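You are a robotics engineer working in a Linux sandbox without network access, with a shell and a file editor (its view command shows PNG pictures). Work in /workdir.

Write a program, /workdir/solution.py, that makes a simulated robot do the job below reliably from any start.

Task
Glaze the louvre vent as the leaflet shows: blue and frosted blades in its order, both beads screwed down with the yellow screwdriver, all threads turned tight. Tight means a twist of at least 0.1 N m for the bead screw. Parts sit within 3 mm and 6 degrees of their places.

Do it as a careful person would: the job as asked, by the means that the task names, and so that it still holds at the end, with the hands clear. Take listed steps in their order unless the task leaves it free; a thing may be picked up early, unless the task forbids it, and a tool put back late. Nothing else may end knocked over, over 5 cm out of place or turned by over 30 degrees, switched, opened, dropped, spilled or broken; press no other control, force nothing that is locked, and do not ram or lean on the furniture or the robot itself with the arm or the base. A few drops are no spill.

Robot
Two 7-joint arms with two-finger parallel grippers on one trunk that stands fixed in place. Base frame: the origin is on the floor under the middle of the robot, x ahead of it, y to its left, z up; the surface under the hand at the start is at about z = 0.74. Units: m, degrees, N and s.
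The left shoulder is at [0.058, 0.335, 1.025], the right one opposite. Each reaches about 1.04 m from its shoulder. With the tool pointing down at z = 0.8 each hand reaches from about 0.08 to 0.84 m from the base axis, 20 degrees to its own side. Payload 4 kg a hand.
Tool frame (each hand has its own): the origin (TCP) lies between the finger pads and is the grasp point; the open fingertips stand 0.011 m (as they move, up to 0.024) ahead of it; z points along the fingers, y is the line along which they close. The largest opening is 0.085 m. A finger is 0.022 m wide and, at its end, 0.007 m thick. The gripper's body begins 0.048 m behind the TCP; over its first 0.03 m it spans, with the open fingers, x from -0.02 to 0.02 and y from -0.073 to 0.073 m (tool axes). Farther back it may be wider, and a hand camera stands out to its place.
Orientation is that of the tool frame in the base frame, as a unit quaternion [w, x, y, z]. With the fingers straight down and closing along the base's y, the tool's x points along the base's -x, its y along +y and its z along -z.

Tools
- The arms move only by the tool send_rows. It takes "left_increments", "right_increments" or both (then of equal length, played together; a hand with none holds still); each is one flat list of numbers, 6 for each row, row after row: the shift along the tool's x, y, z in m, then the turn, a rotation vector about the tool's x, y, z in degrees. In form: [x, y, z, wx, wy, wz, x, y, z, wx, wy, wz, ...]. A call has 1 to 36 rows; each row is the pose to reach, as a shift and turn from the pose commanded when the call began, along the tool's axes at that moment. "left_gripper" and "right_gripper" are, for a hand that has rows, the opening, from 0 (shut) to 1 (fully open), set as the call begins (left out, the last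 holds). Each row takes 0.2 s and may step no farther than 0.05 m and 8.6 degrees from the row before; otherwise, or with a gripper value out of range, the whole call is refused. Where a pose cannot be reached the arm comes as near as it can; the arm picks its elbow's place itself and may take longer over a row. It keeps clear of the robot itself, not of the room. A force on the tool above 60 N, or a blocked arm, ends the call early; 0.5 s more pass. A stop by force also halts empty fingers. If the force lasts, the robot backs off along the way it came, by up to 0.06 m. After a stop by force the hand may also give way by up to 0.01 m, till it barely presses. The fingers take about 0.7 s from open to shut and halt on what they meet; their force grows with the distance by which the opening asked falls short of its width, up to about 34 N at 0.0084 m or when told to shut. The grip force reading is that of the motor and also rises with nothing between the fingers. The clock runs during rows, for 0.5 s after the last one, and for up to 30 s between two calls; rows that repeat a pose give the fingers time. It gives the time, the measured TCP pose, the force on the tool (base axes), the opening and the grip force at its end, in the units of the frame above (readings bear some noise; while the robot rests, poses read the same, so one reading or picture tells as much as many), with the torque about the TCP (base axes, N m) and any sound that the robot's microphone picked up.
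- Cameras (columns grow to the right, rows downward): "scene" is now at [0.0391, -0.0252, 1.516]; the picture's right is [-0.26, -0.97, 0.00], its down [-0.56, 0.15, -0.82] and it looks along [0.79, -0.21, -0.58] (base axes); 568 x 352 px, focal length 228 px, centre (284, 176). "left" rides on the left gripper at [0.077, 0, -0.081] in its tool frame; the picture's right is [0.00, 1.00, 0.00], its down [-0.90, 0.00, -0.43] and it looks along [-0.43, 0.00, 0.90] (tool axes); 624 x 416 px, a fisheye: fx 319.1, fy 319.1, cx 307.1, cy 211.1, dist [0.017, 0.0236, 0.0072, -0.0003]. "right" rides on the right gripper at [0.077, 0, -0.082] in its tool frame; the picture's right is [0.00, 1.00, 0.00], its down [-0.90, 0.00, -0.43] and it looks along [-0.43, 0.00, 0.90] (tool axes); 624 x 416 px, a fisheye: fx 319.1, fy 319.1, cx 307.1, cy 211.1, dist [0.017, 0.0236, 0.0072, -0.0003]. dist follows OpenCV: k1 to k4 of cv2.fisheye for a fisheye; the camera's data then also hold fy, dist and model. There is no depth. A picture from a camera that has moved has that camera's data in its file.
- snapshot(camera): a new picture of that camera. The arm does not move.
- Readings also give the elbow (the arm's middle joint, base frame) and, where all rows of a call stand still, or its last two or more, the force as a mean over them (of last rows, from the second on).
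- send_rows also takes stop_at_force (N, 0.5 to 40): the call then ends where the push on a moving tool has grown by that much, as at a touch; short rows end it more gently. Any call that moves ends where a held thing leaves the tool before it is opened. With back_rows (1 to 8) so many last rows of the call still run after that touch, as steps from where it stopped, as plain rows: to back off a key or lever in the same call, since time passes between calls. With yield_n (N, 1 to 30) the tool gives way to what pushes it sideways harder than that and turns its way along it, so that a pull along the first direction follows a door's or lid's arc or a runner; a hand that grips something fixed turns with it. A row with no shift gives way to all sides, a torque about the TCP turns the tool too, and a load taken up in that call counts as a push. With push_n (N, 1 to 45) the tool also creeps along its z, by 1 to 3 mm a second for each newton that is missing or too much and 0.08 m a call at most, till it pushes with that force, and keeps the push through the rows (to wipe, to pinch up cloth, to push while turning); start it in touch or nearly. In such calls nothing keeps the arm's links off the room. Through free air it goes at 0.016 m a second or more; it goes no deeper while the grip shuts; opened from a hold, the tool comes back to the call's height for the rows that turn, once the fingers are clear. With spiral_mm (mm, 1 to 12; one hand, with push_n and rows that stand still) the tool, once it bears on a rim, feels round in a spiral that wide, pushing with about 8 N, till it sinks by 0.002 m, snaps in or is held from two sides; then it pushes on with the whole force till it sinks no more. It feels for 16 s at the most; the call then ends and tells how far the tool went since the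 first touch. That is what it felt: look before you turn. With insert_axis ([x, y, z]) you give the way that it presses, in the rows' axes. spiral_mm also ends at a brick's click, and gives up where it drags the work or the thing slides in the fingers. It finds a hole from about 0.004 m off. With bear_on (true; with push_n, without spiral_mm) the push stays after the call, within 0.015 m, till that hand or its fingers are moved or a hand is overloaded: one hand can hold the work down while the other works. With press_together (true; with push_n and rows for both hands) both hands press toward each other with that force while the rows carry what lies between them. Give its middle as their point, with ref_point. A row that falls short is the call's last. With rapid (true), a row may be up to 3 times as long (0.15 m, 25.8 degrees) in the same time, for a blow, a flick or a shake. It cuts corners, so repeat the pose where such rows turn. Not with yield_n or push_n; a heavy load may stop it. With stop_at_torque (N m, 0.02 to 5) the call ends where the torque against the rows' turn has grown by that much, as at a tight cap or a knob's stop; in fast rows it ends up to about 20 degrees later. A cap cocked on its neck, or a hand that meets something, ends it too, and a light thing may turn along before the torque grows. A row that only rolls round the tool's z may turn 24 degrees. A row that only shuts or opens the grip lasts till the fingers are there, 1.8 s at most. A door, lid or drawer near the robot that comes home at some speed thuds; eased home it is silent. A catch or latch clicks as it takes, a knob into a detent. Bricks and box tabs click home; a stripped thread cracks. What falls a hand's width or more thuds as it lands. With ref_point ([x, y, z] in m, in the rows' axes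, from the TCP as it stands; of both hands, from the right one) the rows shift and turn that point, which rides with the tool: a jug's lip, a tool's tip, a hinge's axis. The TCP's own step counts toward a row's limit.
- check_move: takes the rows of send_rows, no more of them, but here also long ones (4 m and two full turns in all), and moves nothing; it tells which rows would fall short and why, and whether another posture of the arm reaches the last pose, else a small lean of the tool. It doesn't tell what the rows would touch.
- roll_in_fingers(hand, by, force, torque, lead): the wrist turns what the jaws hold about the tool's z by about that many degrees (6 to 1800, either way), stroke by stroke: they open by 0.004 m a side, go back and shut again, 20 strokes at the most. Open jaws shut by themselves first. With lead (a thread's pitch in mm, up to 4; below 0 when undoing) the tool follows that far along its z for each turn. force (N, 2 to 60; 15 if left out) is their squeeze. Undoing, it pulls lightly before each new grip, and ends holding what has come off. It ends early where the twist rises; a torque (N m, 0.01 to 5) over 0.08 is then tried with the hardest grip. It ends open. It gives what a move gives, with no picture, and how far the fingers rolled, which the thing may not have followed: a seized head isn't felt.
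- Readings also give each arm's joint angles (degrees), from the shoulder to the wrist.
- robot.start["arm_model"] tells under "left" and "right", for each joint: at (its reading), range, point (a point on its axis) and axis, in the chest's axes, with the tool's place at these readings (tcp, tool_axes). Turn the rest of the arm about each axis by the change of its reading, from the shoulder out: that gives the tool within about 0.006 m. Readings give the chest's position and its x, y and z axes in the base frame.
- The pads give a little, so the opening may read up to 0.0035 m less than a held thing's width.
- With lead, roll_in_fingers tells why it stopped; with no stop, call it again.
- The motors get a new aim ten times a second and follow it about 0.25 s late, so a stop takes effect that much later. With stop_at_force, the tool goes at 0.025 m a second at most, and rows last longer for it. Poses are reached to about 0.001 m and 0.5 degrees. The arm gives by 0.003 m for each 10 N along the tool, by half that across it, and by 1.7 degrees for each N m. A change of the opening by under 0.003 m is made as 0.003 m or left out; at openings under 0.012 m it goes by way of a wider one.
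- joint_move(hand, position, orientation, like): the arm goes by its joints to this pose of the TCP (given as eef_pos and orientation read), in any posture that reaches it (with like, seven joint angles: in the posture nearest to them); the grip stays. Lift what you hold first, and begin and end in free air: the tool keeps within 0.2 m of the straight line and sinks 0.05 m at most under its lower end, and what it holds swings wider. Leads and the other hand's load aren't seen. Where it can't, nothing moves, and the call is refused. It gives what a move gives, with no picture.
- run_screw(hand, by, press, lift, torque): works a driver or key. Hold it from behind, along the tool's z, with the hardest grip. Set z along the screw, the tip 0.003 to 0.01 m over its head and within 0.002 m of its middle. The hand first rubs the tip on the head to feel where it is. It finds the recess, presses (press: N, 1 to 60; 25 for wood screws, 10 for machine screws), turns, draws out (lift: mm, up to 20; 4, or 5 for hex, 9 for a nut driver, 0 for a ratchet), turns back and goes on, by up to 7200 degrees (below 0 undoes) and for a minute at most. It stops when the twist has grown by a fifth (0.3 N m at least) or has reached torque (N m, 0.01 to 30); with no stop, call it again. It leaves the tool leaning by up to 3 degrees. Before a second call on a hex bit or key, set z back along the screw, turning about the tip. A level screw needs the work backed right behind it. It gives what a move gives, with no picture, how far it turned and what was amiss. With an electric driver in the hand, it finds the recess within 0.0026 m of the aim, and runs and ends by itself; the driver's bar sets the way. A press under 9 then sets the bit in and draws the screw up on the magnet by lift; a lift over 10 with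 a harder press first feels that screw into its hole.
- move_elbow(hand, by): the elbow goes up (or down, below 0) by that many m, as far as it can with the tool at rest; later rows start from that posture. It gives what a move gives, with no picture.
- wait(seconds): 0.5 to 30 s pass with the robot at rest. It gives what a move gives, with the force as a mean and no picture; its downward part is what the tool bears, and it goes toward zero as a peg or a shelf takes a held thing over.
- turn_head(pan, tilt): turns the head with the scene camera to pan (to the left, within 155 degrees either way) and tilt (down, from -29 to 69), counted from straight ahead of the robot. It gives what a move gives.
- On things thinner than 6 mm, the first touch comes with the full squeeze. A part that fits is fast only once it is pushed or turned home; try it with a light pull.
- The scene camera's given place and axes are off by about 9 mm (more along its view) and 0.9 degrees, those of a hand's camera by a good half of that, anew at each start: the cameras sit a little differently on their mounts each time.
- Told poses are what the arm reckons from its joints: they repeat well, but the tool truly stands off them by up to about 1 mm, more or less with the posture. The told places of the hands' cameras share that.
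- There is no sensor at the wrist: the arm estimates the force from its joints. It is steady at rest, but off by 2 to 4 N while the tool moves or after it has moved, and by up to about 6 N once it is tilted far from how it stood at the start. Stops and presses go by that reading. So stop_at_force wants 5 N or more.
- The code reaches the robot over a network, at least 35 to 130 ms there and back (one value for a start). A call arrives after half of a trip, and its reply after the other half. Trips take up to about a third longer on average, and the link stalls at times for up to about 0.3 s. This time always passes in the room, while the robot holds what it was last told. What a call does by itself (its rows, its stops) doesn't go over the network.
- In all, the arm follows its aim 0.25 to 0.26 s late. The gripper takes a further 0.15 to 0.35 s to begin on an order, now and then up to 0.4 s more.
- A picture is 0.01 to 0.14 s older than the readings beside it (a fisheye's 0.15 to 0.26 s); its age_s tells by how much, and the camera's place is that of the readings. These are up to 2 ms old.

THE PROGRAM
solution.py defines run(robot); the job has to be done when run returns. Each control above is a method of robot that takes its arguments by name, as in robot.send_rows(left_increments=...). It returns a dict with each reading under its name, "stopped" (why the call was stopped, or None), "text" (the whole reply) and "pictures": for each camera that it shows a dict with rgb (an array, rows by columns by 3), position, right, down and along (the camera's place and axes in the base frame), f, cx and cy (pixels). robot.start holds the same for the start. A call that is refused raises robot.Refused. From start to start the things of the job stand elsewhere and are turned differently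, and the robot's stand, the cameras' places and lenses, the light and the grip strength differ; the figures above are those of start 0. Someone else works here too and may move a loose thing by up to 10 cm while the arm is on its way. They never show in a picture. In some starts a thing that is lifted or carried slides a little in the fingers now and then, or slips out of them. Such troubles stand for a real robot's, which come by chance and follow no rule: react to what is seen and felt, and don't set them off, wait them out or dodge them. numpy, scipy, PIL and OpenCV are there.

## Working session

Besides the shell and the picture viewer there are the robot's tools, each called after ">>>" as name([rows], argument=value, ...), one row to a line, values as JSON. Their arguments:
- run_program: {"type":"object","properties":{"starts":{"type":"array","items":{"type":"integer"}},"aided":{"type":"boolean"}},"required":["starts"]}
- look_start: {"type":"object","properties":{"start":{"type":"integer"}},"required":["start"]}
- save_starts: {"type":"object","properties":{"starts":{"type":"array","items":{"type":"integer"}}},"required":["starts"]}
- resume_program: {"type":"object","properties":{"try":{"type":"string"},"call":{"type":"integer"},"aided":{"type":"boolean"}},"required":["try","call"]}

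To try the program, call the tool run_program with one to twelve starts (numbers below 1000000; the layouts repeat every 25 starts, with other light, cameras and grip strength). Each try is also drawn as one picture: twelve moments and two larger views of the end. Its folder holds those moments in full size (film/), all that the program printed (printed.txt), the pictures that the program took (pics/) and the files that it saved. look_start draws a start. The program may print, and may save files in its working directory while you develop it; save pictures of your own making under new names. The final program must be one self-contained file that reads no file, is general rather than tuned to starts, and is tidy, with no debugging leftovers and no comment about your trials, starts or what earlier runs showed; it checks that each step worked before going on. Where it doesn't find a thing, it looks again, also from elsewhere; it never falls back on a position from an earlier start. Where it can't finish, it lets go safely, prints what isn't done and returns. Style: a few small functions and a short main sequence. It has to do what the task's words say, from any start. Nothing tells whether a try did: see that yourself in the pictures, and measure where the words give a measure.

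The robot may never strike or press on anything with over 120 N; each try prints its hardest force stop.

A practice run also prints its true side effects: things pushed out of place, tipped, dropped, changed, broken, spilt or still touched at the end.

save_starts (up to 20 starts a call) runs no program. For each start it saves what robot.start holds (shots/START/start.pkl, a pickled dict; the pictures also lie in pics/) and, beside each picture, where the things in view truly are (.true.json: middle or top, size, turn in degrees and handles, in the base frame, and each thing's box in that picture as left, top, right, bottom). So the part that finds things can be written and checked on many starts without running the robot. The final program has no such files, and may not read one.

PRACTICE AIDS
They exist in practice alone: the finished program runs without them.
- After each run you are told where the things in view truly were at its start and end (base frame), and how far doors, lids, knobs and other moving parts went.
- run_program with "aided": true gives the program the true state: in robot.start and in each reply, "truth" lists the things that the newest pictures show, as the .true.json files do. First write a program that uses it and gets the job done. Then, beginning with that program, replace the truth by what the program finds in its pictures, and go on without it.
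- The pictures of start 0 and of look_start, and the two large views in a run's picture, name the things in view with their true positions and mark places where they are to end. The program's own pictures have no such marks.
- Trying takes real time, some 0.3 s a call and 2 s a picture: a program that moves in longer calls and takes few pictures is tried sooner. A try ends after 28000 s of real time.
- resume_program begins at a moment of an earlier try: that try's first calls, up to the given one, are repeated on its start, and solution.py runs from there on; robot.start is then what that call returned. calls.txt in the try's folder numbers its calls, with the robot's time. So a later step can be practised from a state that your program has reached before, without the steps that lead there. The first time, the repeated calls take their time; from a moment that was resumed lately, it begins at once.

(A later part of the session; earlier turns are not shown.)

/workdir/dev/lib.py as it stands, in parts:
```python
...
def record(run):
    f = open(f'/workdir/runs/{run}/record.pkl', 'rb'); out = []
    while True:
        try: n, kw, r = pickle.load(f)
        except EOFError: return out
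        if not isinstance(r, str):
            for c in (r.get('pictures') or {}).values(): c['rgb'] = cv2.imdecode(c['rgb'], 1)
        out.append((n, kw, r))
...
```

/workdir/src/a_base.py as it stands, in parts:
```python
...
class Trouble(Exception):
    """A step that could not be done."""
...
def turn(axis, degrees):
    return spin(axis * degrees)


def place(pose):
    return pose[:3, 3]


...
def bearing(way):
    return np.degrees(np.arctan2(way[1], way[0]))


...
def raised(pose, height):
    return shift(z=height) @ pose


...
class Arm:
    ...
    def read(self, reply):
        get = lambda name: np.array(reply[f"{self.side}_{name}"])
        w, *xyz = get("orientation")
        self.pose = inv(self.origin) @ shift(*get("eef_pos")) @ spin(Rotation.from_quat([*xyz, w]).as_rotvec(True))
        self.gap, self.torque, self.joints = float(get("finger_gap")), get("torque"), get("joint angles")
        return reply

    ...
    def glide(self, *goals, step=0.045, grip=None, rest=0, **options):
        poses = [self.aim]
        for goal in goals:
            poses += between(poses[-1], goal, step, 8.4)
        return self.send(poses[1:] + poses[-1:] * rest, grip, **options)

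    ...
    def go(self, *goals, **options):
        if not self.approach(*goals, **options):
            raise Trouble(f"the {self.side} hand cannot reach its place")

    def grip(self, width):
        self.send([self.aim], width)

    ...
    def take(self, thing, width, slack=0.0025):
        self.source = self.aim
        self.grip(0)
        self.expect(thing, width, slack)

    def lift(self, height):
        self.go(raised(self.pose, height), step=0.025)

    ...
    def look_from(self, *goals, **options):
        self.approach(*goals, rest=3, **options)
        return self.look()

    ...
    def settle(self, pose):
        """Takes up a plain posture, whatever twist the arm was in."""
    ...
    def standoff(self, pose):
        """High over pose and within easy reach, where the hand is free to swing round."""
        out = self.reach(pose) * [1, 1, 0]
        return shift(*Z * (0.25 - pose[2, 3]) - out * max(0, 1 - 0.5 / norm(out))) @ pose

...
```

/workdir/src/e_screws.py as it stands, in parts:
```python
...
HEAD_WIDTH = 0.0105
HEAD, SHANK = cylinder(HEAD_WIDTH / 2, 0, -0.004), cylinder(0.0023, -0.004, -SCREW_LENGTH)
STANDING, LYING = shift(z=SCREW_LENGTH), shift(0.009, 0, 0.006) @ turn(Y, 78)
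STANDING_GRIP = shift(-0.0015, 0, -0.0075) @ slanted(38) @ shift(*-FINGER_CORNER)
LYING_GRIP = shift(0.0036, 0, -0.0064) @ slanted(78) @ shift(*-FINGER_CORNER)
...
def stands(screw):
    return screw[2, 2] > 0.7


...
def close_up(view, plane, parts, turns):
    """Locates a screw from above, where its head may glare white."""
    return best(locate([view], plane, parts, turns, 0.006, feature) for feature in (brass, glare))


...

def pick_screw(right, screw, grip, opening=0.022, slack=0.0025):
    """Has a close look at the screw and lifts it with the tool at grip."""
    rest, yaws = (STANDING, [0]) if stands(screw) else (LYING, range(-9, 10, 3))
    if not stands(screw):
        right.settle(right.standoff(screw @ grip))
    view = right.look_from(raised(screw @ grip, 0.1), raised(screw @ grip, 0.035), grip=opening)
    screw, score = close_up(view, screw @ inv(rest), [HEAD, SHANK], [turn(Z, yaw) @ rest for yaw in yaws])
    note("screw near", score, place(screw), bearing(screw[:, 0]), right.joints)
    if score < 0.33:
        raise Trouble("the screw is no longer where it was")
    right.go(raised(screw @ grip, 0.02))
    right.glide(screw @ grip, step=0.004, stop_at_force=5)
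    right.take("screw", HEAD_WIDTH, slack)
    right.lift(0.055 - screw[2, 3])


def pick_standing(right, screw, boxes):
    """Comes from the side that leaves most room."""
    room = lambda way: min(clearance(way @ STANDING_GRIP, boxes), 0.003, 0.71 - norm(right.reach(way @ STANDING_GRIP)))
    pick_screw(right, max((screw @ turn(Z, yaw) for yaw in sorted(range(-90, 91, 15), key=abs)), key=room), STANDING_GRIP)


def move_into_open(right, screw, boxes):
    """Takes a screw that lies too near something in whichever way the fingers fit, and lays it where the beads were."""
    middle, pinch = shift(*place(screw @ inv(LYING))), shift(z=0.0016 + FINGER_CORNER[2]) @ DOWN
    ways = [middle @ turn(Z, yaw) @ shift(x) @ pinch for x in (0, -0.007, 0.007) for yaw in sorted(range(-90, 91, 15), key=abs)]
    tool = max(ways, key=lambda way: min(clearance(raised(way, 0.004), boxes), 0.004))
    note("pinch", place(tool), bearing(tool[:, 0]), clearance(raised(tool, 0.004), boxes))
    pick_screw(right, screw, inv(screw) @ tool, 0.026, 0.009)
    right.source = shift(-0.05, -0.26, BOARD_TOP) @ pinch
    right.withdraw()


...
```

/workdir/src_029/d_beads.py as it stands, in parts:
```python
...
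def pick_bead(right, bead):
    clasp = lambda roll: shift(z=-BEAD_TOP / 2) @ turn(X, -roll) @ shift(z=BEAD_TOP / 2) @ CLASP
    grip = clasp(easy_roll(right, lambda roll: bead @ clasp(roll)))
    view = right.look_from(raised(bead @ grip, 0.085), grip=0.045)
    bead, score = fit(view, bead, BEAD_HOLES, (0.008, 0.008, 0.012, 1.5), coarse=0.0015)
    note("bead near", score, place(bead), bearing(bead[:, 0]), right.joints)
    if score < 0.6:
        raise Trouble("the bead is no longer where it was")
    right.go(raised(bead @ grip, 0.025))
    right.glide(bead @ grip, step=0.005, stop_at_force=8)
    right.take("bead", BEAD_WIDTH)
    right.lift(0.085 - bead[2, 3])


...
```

```bash
cd /workdir && cat src/f_driver.py src/g_main.py src/dev_wrap.py
```

```text
# ---------------------------------------------------------------- screwdriver
# Its axes: in the thick of the handle, x toward the tip.

DRIVER_LENGTH, HANDLE_WIDTH = 0.169, 0.0335
YELLOW_PARTS = [carry(turn(Y, 90), np.vstack(rings)) for rings in (
    (cylinder(0.016, -0.018, -0.026), cylinder(0.009, -0.034, -0.034)), (cylinder(0.012, 0.044, 0.067),))]
POINT = np.vstack([cylinder(0.0006, 0, 0), cylinder(0.0025, 0.0036, 0.012)])
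DRIVER_GRIP = shift(z=0.011) @ turn(Z, 180) @ DOWN
HOLD = place(inv(DRIVER_GRIP))  # where the jaws meet the handle's axis, from the TCP
STROKE = 46.5  # to either side: a quarter turn and the play of the cross
STAGES = np.linspace(STROKE, -STROKE, 4)
RECESS, PRESS, TIGHT = 0.0025, 0.0045, 0.25


def yellow(image, grain):
    shade = yellowness(image)
    return np.nan_to_num(np.clip((shade - np.nanmedian(shade) - 0.1) / 0.4, 0, 1))


def darkness(image, grain):
    return -image.max(axis=-1)


def find_driver(right):
    for x, y in ((-0.03, -0.36), (-0.13, -0.25), (-0.1, -0.55), (0.1, -0.45), (0, 0), (-0.15, 0), (-0.1, -0.75)):
        middle = shift(x, y, ground(x, y) + 0.015)
        view = right.look_from(middle @ gaze(0.3, lean=10), grip=OPEN)
        driver, score = locate([view], middle, YELLOW_PARTS, [turn(Z, yaw) for yaw in range(0, 360, 4)], 0.14,
                               yellow, grain=0.001, rim=0.004)
        note("driver", score, place(driver), bearing(driver[:, 0]))
        if score > 0.42:
            return raised(driver, ground(*driver[:2, 3]) - ground(x, y))
    raise Trouble("the screwdriver is nowhere in sight")


class Driver:
    """The screwdriver in the right hand."""

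    def __init__(self, right):
        self.right, self.home, self.tip = right, None, None
        self.proud = {}  # how high each screw's head stood before it was turned

    def pick(self):
        """Takes the handle from above. The place where it first lay is its home."""
        right, driver = self.right, find_driver(self.right)
        right.settle(right.standoff(driver @ DRIVER_GRIP))
        view = right.look_from(raised(driver @ DRIVER_GRIP, 0.09), grip=0.06)
        driver, score = locate([view], driver, YELLOW_PARTS, [turn(Z, yaw) for yaw in range(-6, 7)], 0.025,
                               yellow, grain=0.0005, rim=0.003)
        note("driver near", score, place(driver), bearing(driver[:, 0]), right.joints)
        if score < 0.3:
            raise Trouble("the screwdriver is no longer where it was")
        right.go(raised(driver @ DRIVER_GRIP, 0.035))
        right.glide(driver @ DRIVER_GRIP, step=0.005, stop_at_force=8)
        self.home = driver if self.home is None else self.home
        right.take("screwdriver", HANDLE_WIDTH)
        self.track(np.array([-DRIVER_LENGTH, 0, 0.023]))
        right.lift(0.08)

    def track(self, tip):
        """Notes where the tip now is in the hand, and so how the hand must stand to lay the driver back."""
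        self.tip, lean = tip, spin(np.degrees(np.cross(-X, (tip - HOLD) / norm(tip - HOLD))))
        self.right.source = self.home @ shift(DRIVER_LENGTH) @ turn(Z, 180) @ DOWN @ inv(shift(*tip) @ lean)

    def stand_up(self):
        upright = shift(-0.02, -0.27, 0.23) @ turn(Z, 10) @ slanted(90)
        self.right.roll_joint(0)
        self.right.go(upright)
        self.right.settle(upright)
        note("upright", self.right.joints)


class Bit:
    """The driver's tip over one screw. The handle creeps in the jaws, so a Kalman filter keeps track of the
    tip in the hand, of the screw's head, and of the extra offset that the arm has at the end of a stroke."""

    def __init__(self, left, driver, side):
        self.left, self.right, self.driver, self.side = left, driver.right, driver, side
        self.state = np.r_[driver.tip, place(screw_seat(side)), 0, 0, 0]
        self.doubt = np.diag(np.square([4, 8, 8, 2, 1.5, 2, 1, 1, 1]) * 1e-6)
        self.heading = bearing(self.state[3:6] - self.right.shoulder)
        self.angle, self.idle, self.lost = STROKE, np.zeros(len(STAGES) - 1), True

    def head(self, angle):
        return self.state[3:6] - self.state[6:] * (STROKE - angle) / (2 * STROKE)

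    def pose(self, angle, height, press=0.0):
        """The tool's pose with the driver upright and its tip at that height over the head. Under a press
        the arm gives upward and forward, which is allowed for."""
        shaft = carry(slanted(90), self.state[:3] - HOLD)
        tool = turn(Z, self.heading + angle) @ spin(np.degrees(np.cross(shaft / norm(shaft), -Z))) @ slanted(90)
        give = carry(turn(Z, self.heading), carry(turn(Z, angle), X) * 0.32 + X * 0.2) + Z
        return shift(*self.head(angle) + height * Z - press * give) @ tool @ shift(*-self.state[:3])

    def swing(self, end, height, press=0.0, first=(), rest=0):
        angles = np.linspace(self.angle, end, int(abs(end - self.angle) / 8) + 2)[1:]
        stopped = self.right.send([*first, *(self.pose(angle, height, press) for angle in [*angles, *[end] * rest])])
        self.angle = end
        if stopped:
            raise Trouble(stopped)

    def observe(self, view, plane):
        """Takes in how the tip stands to the head in a picture. Returns the height of the head."""
        self.right.expect("screwdriver", HANDLE_WIDTH, 0.005)
        head, tool, eye = find_head(view, plane), self.right.pose, place(inv(plane) @ view.pose)
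        if head is None:
            raise Trouble("the screw is not in its hole")
        ways = np.array([plane[:3, 0], Z - plane[:3, 2] * eye[1] / eye[2]])
        rows = np.hstack([ways @ tool[:3, :3], -ways, ways * (STROKE - self.angle) / (2 * STROKE)])
        guess = plane @ shift(*head[:2] + rows @ self.state + ways @ place(tool))
        tip, score = locate([view], guess, [POINT], [UPRIGHT], 0.013, darkness, grain=0.0002)
        note("see", int(self.angle), score, np.round(head[:2] * 1000, 1), np.round(place(inv(guess) @ tip)[:2] * 1000, 1), np.round(self.state * 1000, 1), np.round((carry(tool, self.state[:3]) - self.head(self.angle)) * 1000, 1))
        if score < 0.25:
            raise Trouble("the screwdriver's tip cannot be made out")
        miss = place(inv(guess) @ tip)[:2]
        if norm(miss) > 0.003 and not self.lost:  # the handle has slid in the jaws
            self.doubt[:3, :3] += np.diag(np.square([2, 4, 4]) * 1e-6)
            self.lost = True
        gain = self.doubt @ rows.T @ inv(rows @ self.doubt @ rows.T + np.diag([0.0004, 0.001]) ** 2)
        self.state += gain @ miss
        self.doubt -= gain @ rows @ self.doubt
        self.driver.track(self.state[:3].copy())
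        return head[1]

    def line_up(self, height):
        """Looks at the tip from two sides, at the start of a stroke."""
        self.right.go(self.pose(STROKE, height))
        for yaw in (35 * self.side, 0):
            self.observe(*watch(self.left, self.side, yaw))
        self.lost = False

    def twist(self):
        """The mean of what the arm feels and of what its lag tells, in N m."""
        lag = rotvec(self.right.pose @ inv(self.right.aim))[2]
        note("  twist", (self.right.torque[2] + lag / 1.7) / 2, self.right.torque[2], lag, np.round((carry(self.right.pose, self.state[:3]) - self.head(self.angle)) * 1000, 1), self.right.gap)
        return (self.right.torque[2] + lag / 1.7) / 2

    def tare(self):
        """A stroke through the air shows what the arm reads without a load."""
        self.right.aim = self.right.pose
        for stage, end in enumerate(STAGES[1:]):
            self.swing(end, 0.005)
            self.idle[stage] = self.twist()

    def stroke(self):
        """Sets the tip into the head, turns and draws it out. Returns whether the tip strayed,
        and the twist that the screw stood against, if it did."""
        self.right.aim, resistance = self.right.pose, 0.0
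        setting = [self.pose(STROKE, *depth) for depth in ((0.002,), (0,), (-RECESS,), (-RECESS, PRESS))]
        for stage, end in enumerate(STAGES[1:]):
            self.swing(end, -RECESS, PRESS, first=[] if stage else setting)
            twist = self.twist() - self.idle[stage]
            off = carry(self.right.pose, self.state[:3]) - self.head(end)
            astray = norm(off[:2]) > 0.003 or off[2] < -0.006
            if twist > TIGHT:
                self.swing(end - 7.5, -RECESS, PRESS)
                further = self.twist() - self.idle[stage]
                if further > TIGHT:
                    resistance = (twist + further) / 2
                    self.swing(self.angle + 4, -RECESS, rest=2)
            elif not astray:
                self.idle[stage] += 0.3 * twist
            if astray or resistance:
                break
        self.swing(self.angle, 0.004, first=[self.pose(self.angle, -RECESS)], rest=1)
        self.doubt += np.diag(np.square([0.5, 1, 1, 0.15, 0.15, 0.25, 0.1, 0.1, 0.1]) * 1e-6)
        note("stroke", "tight" if resistance else "astray" if astray else None, self.idle)
        return astray, resistance


def tighten_screw(left, right, again, side, driver):
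    """Turns one screw till the left camera sees its head down and the arm feels it resist, once hard or twice."""
    if not right.holding:
        driver.pick()
        driver.stand_up()
    bit, astray, resistance, felt = Bit(left, driver, side), False, 0.0, 0.0
    right.go(bit.pose(0, 0.05))
    right.lift_elbow()
    bit.line_up(0.016)
    bit.line_up(0.005)
    bit.tare()
    for _ in range(40):
        height = bit.observe(*side_view(left, side))
        if height < max(0.0052, driver.proud.setdefault(side, height) - 0.0017):
            felt += resistance
        if felt > 1.8 * TIGHT:
            break
        bit.swing(STROKE, 0.004, rest=1)
        bit.observe(*side_view(left, side))
        if astray or bit.lost:
            bit.line_up(0.004)
        astray, resistance = bit.stroke()
    else:
        raise Trouble("the screw does not come tight")
    note("tight", right.joints, left.joints)
    left.park()
    right.go(bit.pose(0, 0.05))


def return_driver(left, right, again, driver):
    for _ in range(3):
        right.withdraw()
        off = inv(driver.home) @ find_driver(right)
        note("driver back", place(off), bearing(off[:, 0]))
        if norm(place(off)) < 0.025 and abs(bearing(off[:, 0])) < 15:
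            return right.park()
        driver.pick()
    raise Trouble("the screwdriver does not stay in its place")


# ---------------------------------------------------------------- the job

def survey(left, right, again, order):
    """Finds the frame, checks both hand cameras against it and reads the leaflet's order."""
    left.settle(inv(left.origin) @ shift(0.56, 0.2, 1.04) @ slanted(30))
    right.settle(inv(right.origin) @ shift(0.56, -0.22, 1.06) @ slanted(35))
    right.rebase(find_frame(right))
    left.rebase(inv(left.origin) @ right.origin)
    left.park()
    calibrate(right)
    order[:] = read_leaflet(right)
    right.park()
    calibrate(left)
    left.park()


def persist(left, right, name, step, *details):
    """Does one step; after any trouble it clears the hands away and starts the step afresh."""
    for attempt in range(6):
        try:
            if attempt and step is not survey:
                left.withdraw()
                right.withdraw()
            step(left, right, attempt > 0, *details)
            return True
        except (Trouble, right.robot.Refused) as trouble:
            print(f"{name}: {str(trouble)[:70]}")
            note("TROUBLE", name, trouble)
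    return False


def let_go(arm):
    """Puts down what the hand still holds and takes the hand away. A blade is laid on the table."""
    if arm.source is None:
        arm.source = shift(-0.03, -0.5, TABLE_TOP + 0.025) @ turn(X, -50) @ PINCH
    try:
        arm.withdraw()
    except (Trouble, arm.robot.Refused) as trouble:
        print(f"letting go: {trouble}")


def run(robot):
    left, right = Arm(robot, "left"), Arm(robot, "right")
    order, driver, sides = [], Driver(right), ((FAR, "far"), (NEAR, "near"))
    steps = [("reading the leaflet", survey, order),
             *((f"blade {number + 1}", fit_blade, number, order) for number in range(6)),
             *((f"{name} bead", fit_bead, side) for side, name in sides),
             *((f"{name} screw", fit_screw, side) for side, name in sides),
             *((f"tightening the {name} screw", tighten_screw, side, driver) for side, name in sides),
             ("putting the screwdriver back", return_driver, driver)]
    while steps and persist(left, right, *steps[0]):
        steps.pop(0)
    if steps:
        let_go(left)
        let_go(right)
        print("Not done:", ", ".join(name for name, *_ in steps))




# ---- development wrapper
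import pickle, os, glob, time as _time
np.set_printoptions(precision=4, suppress=True, linewidth=220)
_LOG = open('notes.txt', 'w')
_STATE = {'t': 0}
def note(*a):
    print(f"[{_STATE['t']:.0f}|{_STATE.get('n', 0)}]", *[round(float(x), 4) if isinstance(x, (float, np.floating)) else x for x in a], file=_LOG, flush=True)
class Recorder:
    """Records replies; with REPLAY = (folder, calls) it first replays that many of an earlier try."""
    def __init__(s, robot):
        s._r, s.Refused, s.n, s.old, s.out = robot, robot.Refused, 0, [], open('record.pkl', 'wb')
        if REPLAY:
            f = open(f'/workdir/runs/{REPLAY[0]}/record.pkl', 'rb')
            s.old = [pickle.load(f) for _ in range(REPLAY[1] + 1)]
        s.start = s._keep('start', {}, s._unpack(s.old[0][2]) if s.old else robot.start)
    def _unpack(s, r):
        if isinstance(r, str): return r
        return {**r, 'pictures': {k: {**c, 'rgb': cv2.imdecode(c['rgb'], 1)} for k, c in (r.get('pictures') or {}).items()}}
    def _keep(s, name, kw, r):
        small = r if isinstance(r, str) else {**r, 'pictures': {k: {**c, 'rgb': cv2.imencode('.png', c['rgb'])[1]} for k, c in (r.get('pictures') or {}).items()}}
        pickle.dump((name, kw, small), s.out); s.out.flush()
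        if isinstance(r, str):
            note('REFUSED', name, r[:200]); raise s.Refused(r)
        _STATE['t'] = r.get('time', _STATE['t']); _STATE['n'] = s.n
        odd = [(k, str(r[k])[:160]) for k in r if not any(w in k for w in ('_', 'joint', 'chest', 'head pan', 'time', 'text', 'pictures', 'taken', 'truth', 'stopped'))]
        if odd: note('EXTRA', odd)
        if r.get('stopped'): note('STOP', r['stopped'][:110])
        return r
    def __getattr__(s, name):
        def call(**kw):
            s.n += 1
            if s.n < len(s.old):
                assert s.old[s.n][0] == name, (s.n, s.old[s.n][0], name)
                return s._keep(name, s.old[s.n][1], s._unpack(s.old[s.n][2]))
            try: r = getattr(s._r, name)(**kw)
            except s.Refused as e: r = str(e)
            return s._keep(name, kw, r)
        return call
_run = run
def run(robot):
    t = _time.time(); note('wall', _time.strftime('%H:%M:%S'))
    try: _run(Recorder(robot))
    except Exception as e:
        import traceback; note(traceback.format_exc()); print('EXC', repr(e)[:100])
    finally: note('end', 'wall', _time.strftime('%H:%M:%S'), 'cpu', _time.process_time())
```

```bash
cd /workdir && ls runs | tail -8 && cat build.sh && d=$(ls -d runs/032*) && grep -n "" $d/notes.txt | tail -70 | cut -c1-220; cat dev/last.py; cat dev/crop.py
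```

```text
029_start91
029_start92
029_start94
029_start96
029_start98
030_start77
031_start71
032_start71
#!/bin/bash
# usage: build.sh "REPLAY value" parts...
r=$1; shift; cd /workdir/src; { cat "$@"; echo "REPLAY = $r"; cat dev_wrap.py; } > ../solution.py; python -m py_compile ../solution.py
92:[412|246] bead held 0.8212 [ 0.0001 -0.001  -0.0009] [-0.0014  1.     -0.1588]
93:[419|248] bead held 0.6881 [-0.0003  0.      0.    ] [-0.  0. -0.]
94:[419|248] holes 0 0.9949 [ 0.0002 -0.0003  0.0007] -0.2796
95:[423|251] STOP stopped in row 6 (right hand): the force on the tool changed by as much as was asked; the commanded pose now l
96:[423|251] bead down [ 0.0003 -0.0003  0.0013] [-0.74 -0.05 -0.01] [-14.9  72.3 -69.3  57.4  41.9  68.2  58.1]
97:[428|255] bead seat -1 0.9735 [-0.0002  0.0003  0.001 ] 0.028
98:[435|259] driver 0.6081 [-0.048 -0.359 -0.049] 0.0
99:[442|265] screw [-0.2027 -0.2419 -0.056 ] [0.29, 0.66] [-0.2119 -0.2509 -0.073 ] [-0.9781  0.      0.2079]
100:[448|269] screw [-0.0493 -0.0981 -0.056 ] [0.12, 0.1] [-0.0575 -0.0961 -0.046 ] [0. 0. 1.]
101:[457|277] screw [-0.2029 -0.2518 -0.056 ] [0.29, 0.68] [-0.2119 -0.2508 -0.073 ] [-0.9781  0.      0.2079]
102:[462|281] screw [-0.1699 -0.1391 -0.056 ] [0.48, 0.38] [-0.1696 -0.1431 -0.046 ] [0. 0. 1.]
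103:[462|281] room 0.0117
104:[466|283] screw near 0.2159 [-0.1749 -0.1491 -0.046 ] 0.0 [ 48.3  41.3  38.  122.   33.7 -15.1 -61.4]
105:[466|283] TROUBLE far screw the screw is no longer where it was
106:[507|289] head 0.0108 [-0.0012 -0.      0.    ]
107:[507|289] screw in None
108:[514|295] head 0.0144 [-0.006   0.0016  0.    ]
109:[514|295] screw in None
110:[521|299] driver 0.6189 [-0.048 -0.359 -0.049] 0.0
111:[528|305] screw [-0.2026 -0.2419 -0.056 ] [0.28, 0.67] [-0.2119 -0.2509 -0.073 ] [-0.9781  0.      0.2079]
112:[534|309] screw [-0.1228 -0.1427 -0.056 ] [0.54, 0.29] [-0.1153 -0.1432 -0.058 ] [0.9781 0.     0.2079]
113:[534|309] room -0.0111
114:[534|309] pinch [-0.1313 -0.1432 -0.0379] 0.0 0.0061
115:[542|312] screw near 0.0004 [-0.1215 -0.1478 -0.058 ] 9.0 [ -4.1  56.9 -37.4  69.5  34.2  64.5 -34.6]
116:[542|312] TROUBLE far screw the screw is no longer where it was
117:[552|318] head 0.0149 [ 0.006   0.0042 -0.    ]
118:[552|318] screw in None
119:[560|324] head 0.0057 [-0.0048  0.0116  0.    ]
120:[560|324] screw in None
121:[565|328] driver 0.6364 [-0.048 -0.359 -0.049] 0.0
122:[572|334] screw [-0.2031 -0.2424 -0.056 ] [0.3, 0.67] [-0.2121 -0.2511 -0.073 ] [-0.9781  0.      0.2079]
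123:[577|338] screw [-0.1227 -0.1433 -0.056 ] [0.55, 0.3] [-0.1152 -0.143  -0.058 ] [0.9781 0.     0.2079]
124:[577|338] room -0.0113
125:[577|338] pinch [-0.1312 -0.143  -0.0379] 0.0 0.0061
126:[585|341] screw near 0.0001 [-0.1198 -0.1474 -0.058 ] 9.0 [ -4.1  56.9 -37.5  69.7  34.6  64.3 -35.5]
127:[585|341] TROUBLE far screw the screw is no longer where it was
128:[596|347] head 0.0262 [0.006  0.0038 0.    ]
129:[596|347] screw in None
130:[603|353] head 0.0155 [-0.006   0.0042  0.    ]
131:[603|353] screw in None
132:[608|357] driver 0.6083 [-0.048 -0.359 -0.049] 0.0
133:[615|363] screw [-0.2027 -0.2422 -0.056 ] [0.29, 0.68] [-0.2117 -0.251  -0.073 ] [-0.9781  0.      0.2079]
134:[620|367] screw [-0.1221 -0.143  -0.056 ] [0.57, 0.3] [-0.1153 -0.1433 -0.058 ] [0.9781 0.     0.2079]
135:[620|367] room -0.0112
136:[620|367] pinch [-0.1313 -0.1433 -0.0379] 0.0 0.0061
137:[628|370] screw near 0.0002 [-0.1106 -0.1468 -0.058 ] -3.0 [ -4.2  57.1 -37.8  69.1  34.5  65.1 -34.8]
138:[628|370] TROUBLE far screw the screw is no longer where it was
139:[639|376] head 0.0132 [ 0.006 -0.     0.   ]
140:[639|376] screw in None
141:[647|382] head 0.0169 [-0.006   0.0046  0.    ]
142:[647|382] screw in None
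143:[652|386] driver 0.6163 [-0.048 -0.359 -0.049] 0.0
144:[658|392] screw [-0.2028 -0.242  -0.056 ] [0.29, 0.67] [-0.2118 -0.2508 -0.073 ] [-0.9781  0.      0.2079]
145:[664|396] screw [-0.1228 -0.1428 -0.056 ] [0.57, 0.31] [-0.1153 -0.143  -0.058 ] [0.9781 0.     0.2079]
146:[664|396] room -0.0112
147:[664|396] pinch [-0.1313 -0.143  -0.0379] 0.0 0.0061
148:[672|399] screw near 0.0002 [-0.1108 -0.1495 -0.058 ] -3.0 [ -4.   56.7 -37.1  69.8  34.3  64.  -35.1]
149:[672|399] TROUBLE far screw the screw is no longer where it was
150:[682|405] head 0.0122 [ 0.006   0.0046 -0.    ]
151:[682|405] screw in None
152:[690|411] head 0.0173 [-0.006   0.0052  0.    ]
153:[690|411] screw in None
154:[696|415] driver 0.6256 [-0.048 -0.359 -0.049] 0.0
155:[703|421] screw [-0.2021 -0.2421 -0.056 ] [0.29, 0.67] [-0.2119 -0.2508 -0.073 ] [-0.9781  0.      0.2079]
156:[709|425] screw [-0.1219 -0.143  -0.056 ] [0.58, 0.31] [-0.1152 -0.1432 -0.058 ] [0.9781 0.     0.2079]
157:[709|425] room -0.0113
158:[709|425] pinch [-0.1312 -0.1432 -0.0379] 0.0 0.0061
159:[717|428] screw near 0.0 [-0.1212 -0.1502 -0.058 ] -6.0 [ -4.2  57.1 -37.7  69.3  34.5  64.7 -35.2]
160:[717|428] TROUBLE far screw the screw is no longer where it was
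161:[724|432] end wall 09:15:47 cpu 48.5951
exec(open('/workdir/dev/lib.py').read())
ims=[]
for a in sys.argv[2:]:
    run,idx=a.split(':'); rec=record(run); pics=[(i,p) for i,x in enumerate(rec) if not isinstance(x[2],str) and x[0]=='snapshot' for p in x[2]['pictures'].values()]
    for k in idx.split(','):
        k=int(k); i,p=pics[k] if k<0 else [q for q in pics if q[0]<=k][-1]
        im=p['rgb'].copy(); cv2.putText(im,f'{run} {i}',(3,14),0,0.5,(255,0,0)); ims.append(im)
tile(ims,int(sys.argv[1]))
exec(open('/workdir/dev/lib.py').read())
ims=[]
for a in sys.argv[2:]:
    run,idx=a.split(':'); rec=record(run); pics=[(i,p) for i,x in enumerate(rec) if not isinstance(x[2],str) and x[0]=='snapshot' for p in x[2]['pictures'].values()]
    for k in idx.split(','):
        k=int(k); i,p=[q for q in pics if q[0]<=k][-1]
        im=cv2.resize(p['rgb'][130:290,230:390],None,fx=2,fy=2,interpolation=cv2.INTER_CUBIC); cv2.putText(im,f'{run} {i}',(3,14),0,0.5,(255,0,0)); ims.append(im)
tile(ims,int(sys.argv[1]))
```

```bash
cd /workdir && python - <<'EOF'
p='src/e_screws.py'; s=open(p).read()
old=s[s.index('def pick_screw('):s.index('def pick_standing(')]
new='''def lift_screw(right, tool, slack=0.0025):
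    right.go(raised(tool, 0.02))
    right.glide(tool, step=0.004, stop_at_force=5)
    right.take("screw", HEAD_WIDTH, slack)
    right.lift(0.066 - tool[2, 3])


def pick_screw(right, screw, grip):
    """Has a close look at the screw and lifts it with the tool at grip."""
    rest, yaws = (STANDING, [0]) if stands(screw) else (LYING, range(-9, 10, 3))
    if not stands(screw):
        right.settle(right.standoff(screw @ grip))
    view = right.look_from(raised(screw @ grip, 0.1), raised(screw @ grip, 0.035), grip=0.022)
    screw, score = close_up(view, screw @ inv(rest), [HEAD, SHANK], [turn(Z, yaw) @ rest for yaw in yaws])
    note("screw near", score, place(screw), bearing(screw[:, 0]), right.joints, (screw @ grip)[2, 3] - screw[2, 3])
    if score < 0.33:
        raise Trouble("the screw is no longer where it was")
    lift_screw(right, screw @ grip)


'''
s=s.replace(old,new)
s=s.replace('''    pick_screw(right, screw, inv(screw) @ tool, 0.026, 0.009)
''','''    right.settle(right.standoff(tool))
    right.go(raised(tool, 0.1), grip=0.026)
    lift_screw(right, tool, 0.009)
''')
open(p,'w').write(s)
EOF
python - <<'EOF'
import numpy as np
exec(open('/workdir/src/a_base.py').read()); 
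def note(*a): pass
exec(open('/workdir/src/b_see.py').read()); exec(open('/workdir/src/c_blades.py').read()); exec(open('/workdir/src/d_beads.py').read()); exec(open('/workdir/src/e_screws.py').read())
print('standing', place(STANDING@STANDING_GRIP)-place(STANDING))
print('lying', place(LYING@LYING_GRIP)-place(LYING))
EOF
```

```text
standing [-0.00791559  0.          0.01857854]
lying [0.00548834 0.         0.01964803]
```

```bash
cd /workdir && sed -i 's/right.lift(0.066 - tool\[2, 3\])/right.lift(0.074 - tool[2, 3])/; s/, right.joints, (screw @ grip)\[2, 3\] - screw\[2, 3\])/, right.joints)/' src/e_screws.py && ./b.sh "('028_start71', 283)" && sed -i 's/raised(bead @ grip, 0.085)/raised(bead @ grip, 0.07)/' solution.py && grep -n "0.074\|REPLAY =" solution.py
```

```text
838:    right.lift(0.074 - tool[2, 3])
1241:REPLAY = ('028_start71', 283)
1252:    """Records replies; with REPLAY = (folder, calls) it first replays that many of an earlier try."""
```

>>> resume_program(try="028_start71", call=283)

```text
start 71: the program ran to its end; ended at 1300 s after 504 calls; force stops 0; side effects: none; picture: runs/033_start71/film.png
truly, at the start (base frame, m): blue blade middle [0.745, 0.196, 0.79], turned -90.0 degrees; frosted blade middle [0.745, 0.16, 0.79], turned -90.0 degrees; frosted blade middle [0.745, 0.268, 0.79], turned -90.0 degrees; blue blade middle [0.745, 0.232, 0.79], turned -90.0 degrees; frosted blade middle [0.745, 0.34, 0.79], turned -90.0 degrees; blue blade middle [0.745, 0.304, 0.79], turned -90.0 degrees; glazing bead middle [0.745, -0.265, 0.768], turned 0.0 degrees; glazing bead middle [0.745, -0.325, 0.768], turned 0.0 degrees; bead screw middle [0.601, -0.193, 0.764], turned -82.0 degrees; bead screw middle [0.567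, -0.301, 0.744], turned -91.0 degrees; louvre frame middle [0.77, -0.05, 0.79], turned -90.0 degrees; louvre job board middle [0.745, -0.05, 0.755], turned -90.0 degrees
truly, at the end (base frame, m): blue blade middle [0.769, 0.049, 0.789], turned 90.0 degrees; frosted blade middle [0.77, 0.009, 0.789], turned 90.0 degrees; frosted blade middle [0.769, -0.031, 0.789], turned 90.0 degrees; blue blade middle [0.77, -0.071, 0.789], turned 90.0 degrees; frosted blade middle [0.769, -0.111, 0.789], turned 90.0 degrees; blue blade middle [0.77, -0.151, 0.789], turned 90.0 degrees; glazing bead middle [0.852, -0.052, 0.824], turned 90.0 degrees; glazing bead middle [0.688, -0.052, 0.824], turned 90.0 degrees; bead screw middle [0.687, -0.051, 0.824], turned -112.0 degrees; bead screw middle [0.851, -0.051, 0.824], turned 65.0 degrees; cross screwdriver middle [0.795, -0.406, 0.77], turned 0.0 degrees; louvre frame middle [0.769, -0.051, 0.79], turned -90.0 degrees; louvre job board middle [0.745, -0.05, 0.755], turned -90.0 degrees; louvre leaflet middle [1.07, -0.351, 0.873], turned -86.0 degrees
blade 2: stopped in row 5 (left hand): the held thing left the tool; the comman
blade 5: stopped in row 5 (left hand): the held thing left the tool; the comman
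blade 6: stopped in row 5 (left hand): the held thing left the tool; the comman
far screw: the screw is no longer where it was
```

```bash
cd /workdir && sed -n '104,140p' runs/033_start71/notes.txt | cut -c1-200; grep -c TROUBLE runs/033_start71/notes.txt
```

```text
[466|283] screw near 0.2159 [-0.1749 -0.1491 -0.046 ] 0.0 [ 48.3  41.3  38.  122.   33.7 -15.1 -61.4]
[466|283] TROUBLE far screw the screw is no longer where it was
[507|289] head 0.0117 [-0.0022  0.     -0.    ]
[507|289] screw in None
[515|295] head 0.0153 [-0.006   0.0026 -0.    ]
[515|295] screw in None
[521|299] driver 0.6084 [-0.048 -0.359 -0.049] 0.0
[528|305] screw [-0.2022 -0.242  -0.056 ] [0.29, 0.64] [-0.2119 -0.251  -0.073 ] [-0.9781  0.      0.2079]
[534|309] screw [-0.1225 -0.143  -0.056 ] [0.55, 0.29] [-0.1153 -0.143  -0.058 ] [0.9781 0.     0.2079]
[534|309] room -0.0112
[534|309] pinch [-0.1313 -0.143  -0.0379] 0.0 0.0061
[558|320] STOP stopped in row 7 (right hand): the force on the tool changed by as much as was asked; the commanded pose now l
[571|329] screw [-0.0422 -0.2564 -0.056 ] [0.55, 0.29] [-0.035  -0.2574 -0.058 ] [0.9781 0.     0.2079]
[577|333] screw [-0.2025 -0.2423 -0.056 ] [0.29, 0.69] [-0.212  -0.2508 -0.073 ] [-0.9781  0.      0.2079]
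[590|336] screw near 0.7441 [-0.2112 -0.2511 -0.073 ] 180.0 [-20.4  49.2 -40.1  94.1  38.6  51.7 145.4]
[598|341] REFUSED joint_move it found no way there; nothing moved
[607|347] aim right 0.5558 [-0.0882  0.0022  0.01  ] 0.7454 [0.0023 0.     0.    ] [ 45.4  58.9   9.  122.  -29.  -74.6  -7.3]
[611|350] aim left 0.9899 [-0.0819  0.      0.0098] 0.5029 [-0.0802  0.0001  0.017 ] [   2.4   52.9   -1.7  104.4 -111.2   60.9   77.1]
[614|352] STOP stopped in row 7 (right hand): the force on the tool changed by as much as was asked; the commanded pose now l
[614|352] screw down [-0.0005 -0.0001 -0.0024] 0.0109
[617|354] screw down [ 0.0005 -0.0015 -0.0086] 0.0109
[620|358] screw in [-0.0002  0.007  -0.    ]
[636|364] screw near 0.569 [-0.083  -0.0005  0.018 ] 0.0 [ 24.   42.5 -15.1  89.6  67.6  32.1 -87. ]
[644|371] aim right 0.9913 [ 0.0809 -0.0006  0.01  ] 0.4122 [ 0.0008 -0.0012 -0.    ] [  9.4  58.3 -32.1  64.7  64.1  35.8 -54.9]
[648|374] aim left 0.9844 [0.0815 0.     0.0107] 0.7283 [0.0834 0.0001 0.0158] [  2.   65.8  -1.3  65.5 -94.1  55.7  46.9]
[651|376] screw down [-0.0001 -0.0001 -0.0076] 0.0104
[654|380] screw in [0.0008 0.0078 0.    ]
[666|386] driver 0.598 [-0.049 -0.359 -0.049] 0.0
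[672|392] screw [-0.0425 -0.2562 -0.056 ] [0.55, 0.31] [-0.0352 -0.2577 -0.058 ] [0.9781 0.     0.2079]
[672|392] room 0.0016
[680|395] screw near 0.694 [-0.036  -0.2577 -0.058 ] 0.0 [ -9.3  68.9 -40.3  40.6  38.   79.2 -16.1]
[700|404] aim right 0.4763 [-0.0874  0.0019  0.01  ] 0.7158 [ 0.0008 -0.      0.    ] [ 15.7  65.5 -31.2 121.1 -22.8 -91.2  25.4]
[703|407] aim left 0.9848 [-0.0824  0.      0.0102] 0.6252 [-0.0804  0.0001  0.0156] [   2.8   52.9   -1.4  104.3 -111.4   60.9   77. ]
[706|409] STOP stopped in row 7 (right hand): the force on the tool changed by as much as was asked; the commanded pose now l
[706|409] screw down [-0.0011  0.0008 -0.0034] 0.0104
[709|411] screw down [-0.0006 -0.0018 -0.0078] 0.0104
[712|415] screw in [ 0.0004  0.0074 -0.    ]
4
```

View /workdir/runs/033_start71/film.png

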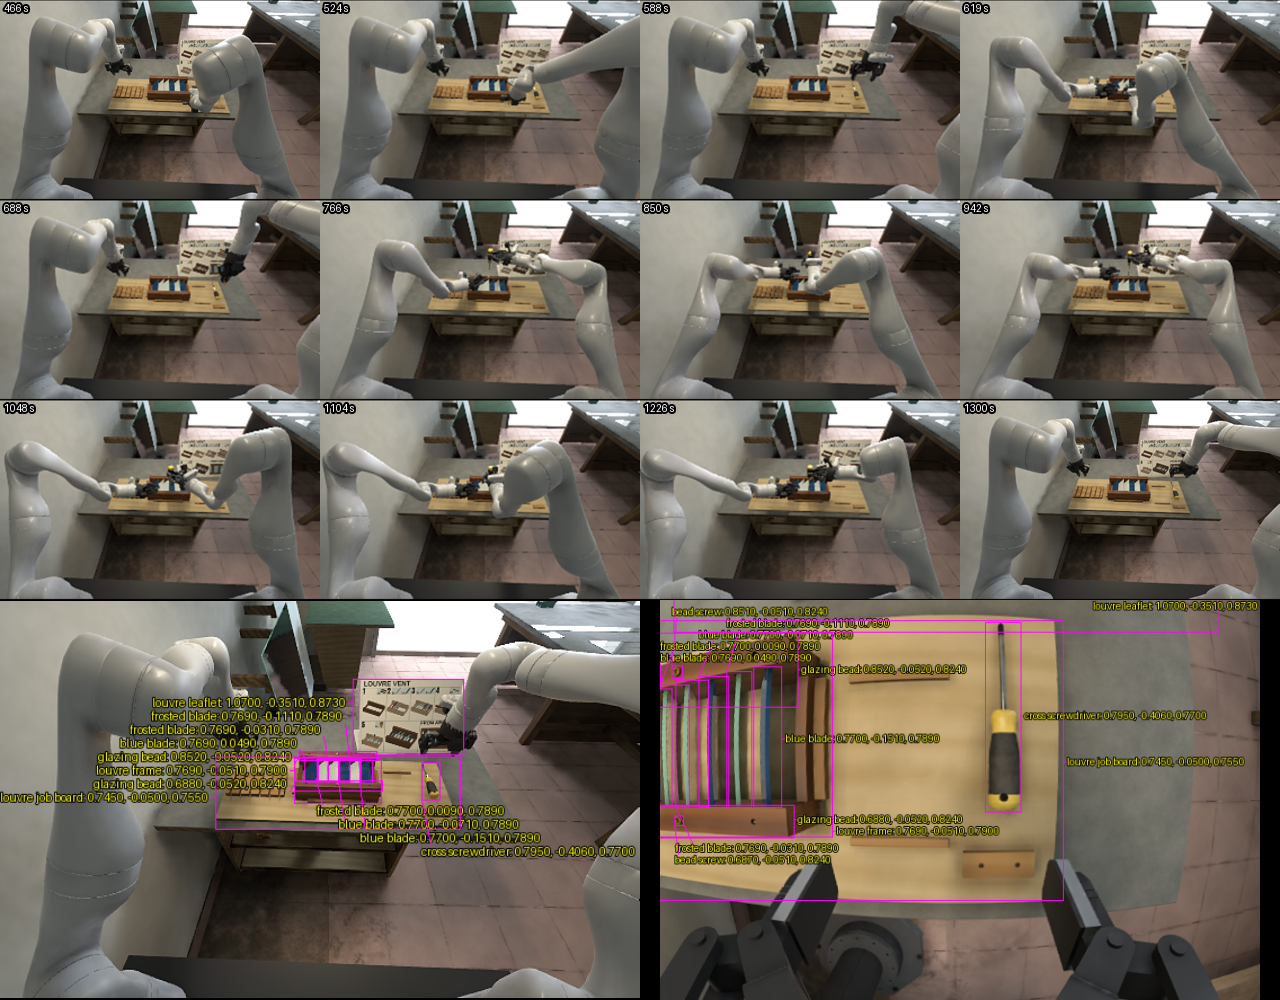

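```bash
cd /workdir && cp -r src src_033 && grep -h "STOP" runs/029_start9*/notes.txt | cut -d' ' -f2- | sed 's/row [0-9]*/row N/' | sort | uniq -c | sort -rn | head; grep -rh "left the tool" runs/029_start9*/calls.txt runs/029_start9*/printed.txt | head -3 | cut -c1-500; cd src; awk 'length > 120 && $0 !~ /^ *note\(/ {print FILENAME": "FNR": "length": "$0}' a_base.py b_see.py c_blades.py d_beads.py e_screws.py f_driver.py g_main.py
```

```text
     19 STOP stopped in row N (right hand): the force on the tool changed by as much as was asked; the commanded pose now l
      4 STOP stopped in row N (right hand): the force on the tool changed by as much as was asked; the commanded pose now 
      2 STOP stopped in row N (right hand): the held thing left the tool; the commanded pose is now the measured one
      1 STOP stopped in row N (left hand): the held thing left the tool; the commanded pose is now the measured one
near bead: stopped in row 6 (right hand): the held thing left the tool; the comma
blade 5: stopped in row 5 (left hand): the held thing left the tool; the comman
near bead: stopped in row 5 (right hand): the held thing left the tool; the comma
d_beads.py: 11: 123: PROBES = sorted(0.0013 * np.array(list(itertools.product((0, -1, 1), (0, -1, 1, -2, 2)))), key=norm)  # where a part sticks
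d_beads.py: 69: 126:     bead, score = best(fit(view, guess @ jaws @ turn(Y, pitch) @ inv(jaws), BEAD_IN_HAND, spans, edge_of(wood), coarse=0.0015)
e_screws.py: 32: 125:         if 4e-5 < size[4] * grain < 3e-4 and size[2:4].max() < 0.035 and norm(beads - view.project(spot), axis=1).min() > 20:
e_screws.py: 45: 123:     for x, y in ((-0.13, -0.13), (-0.11, -0.38), (-0.14, -0.26), (0.03, -0.3), (-0.1, -0.52), (-0.14, 0.08), (0.03, -0.48),
e_screws.py: 51: 122:             fits = [locate(views, shift(*spot[:2], floor), [HEAD, SHANK], ways, 0.02) for floor in (BOARD_TOP, TABLE_TOP)]
e_screws.py: 105: 122:     pick_screw(right, max((screw @ turn(Z, yaw) for yaw in sorted(range(-90, 91, 15), key=abs)), key=room), STANDING_GRIP)
e_screws.py: 111: 128:     ways = [middle @ turn(Z, yaw) @ shift(x) @ pinch for x in (0, -0.007, 0.007) for yaw in sorted(range(-90, 91, 15), key=abs)]
e_screws.py: 151: 135:     head, score = locate([view], plane @ shift(y=0.006), [HEAD], [UPRIGHT], 0.006, hidden=[cylinder(0.003, 0.02, -0.02)], grain=0.0002)
e_screws.py: 164: 123:     """The held screw's pose with its tip at the hole: the right camera lines it up along the bead, the left one across."""
```

```bash
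cd /workdir && python - <<'EOF'
import pickle,glob
seen=set()
for d in sorted(glob.glob('runs/029_*')):
    f=open(d+'/record.pkl','rb')
    try:
        while True:
            n,kw,r=pickle.load(f)
            if not isinstance(r,str) and r.get('stopped'):
                import re
                k=re.sub(r'[-\d.]+','N',r['stopped'])
                if k not in seen: seen.add(k); print(d,r['stopped'])
    except EOFError: pass
EOF
ls runs/029_start98; head -5 runs/029_start98/calls.txt | cut -c1-200; du -sh runs; df -h /workdir | tail -1
```

```text
runs/029_start76 stopped in row 17 (right hand): the force on the tool changed by as much as was asked; the commanded pose now lies on the row's line, as far along as the tool got
runs/029_start80 stopped in row 5 (left hand): the held thing left the tool; the commanded pose is now the measured one
runs/029_start91 stopped in row 6 (right hand): the held thing left the tool; the commanded pose is now the measured one
calls.txt
film
film.png
notes.txt
pics
printed.txt
record.pkl
solution.py
1 8.7 s joint_move
2 19.5 s joint_move
3 21.2 s send_rows
4 21.3 s snapshot
5 25.3 s send_rows
6.7G	runs
/dev/vda        252G  8.5G   73G  11% /
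```

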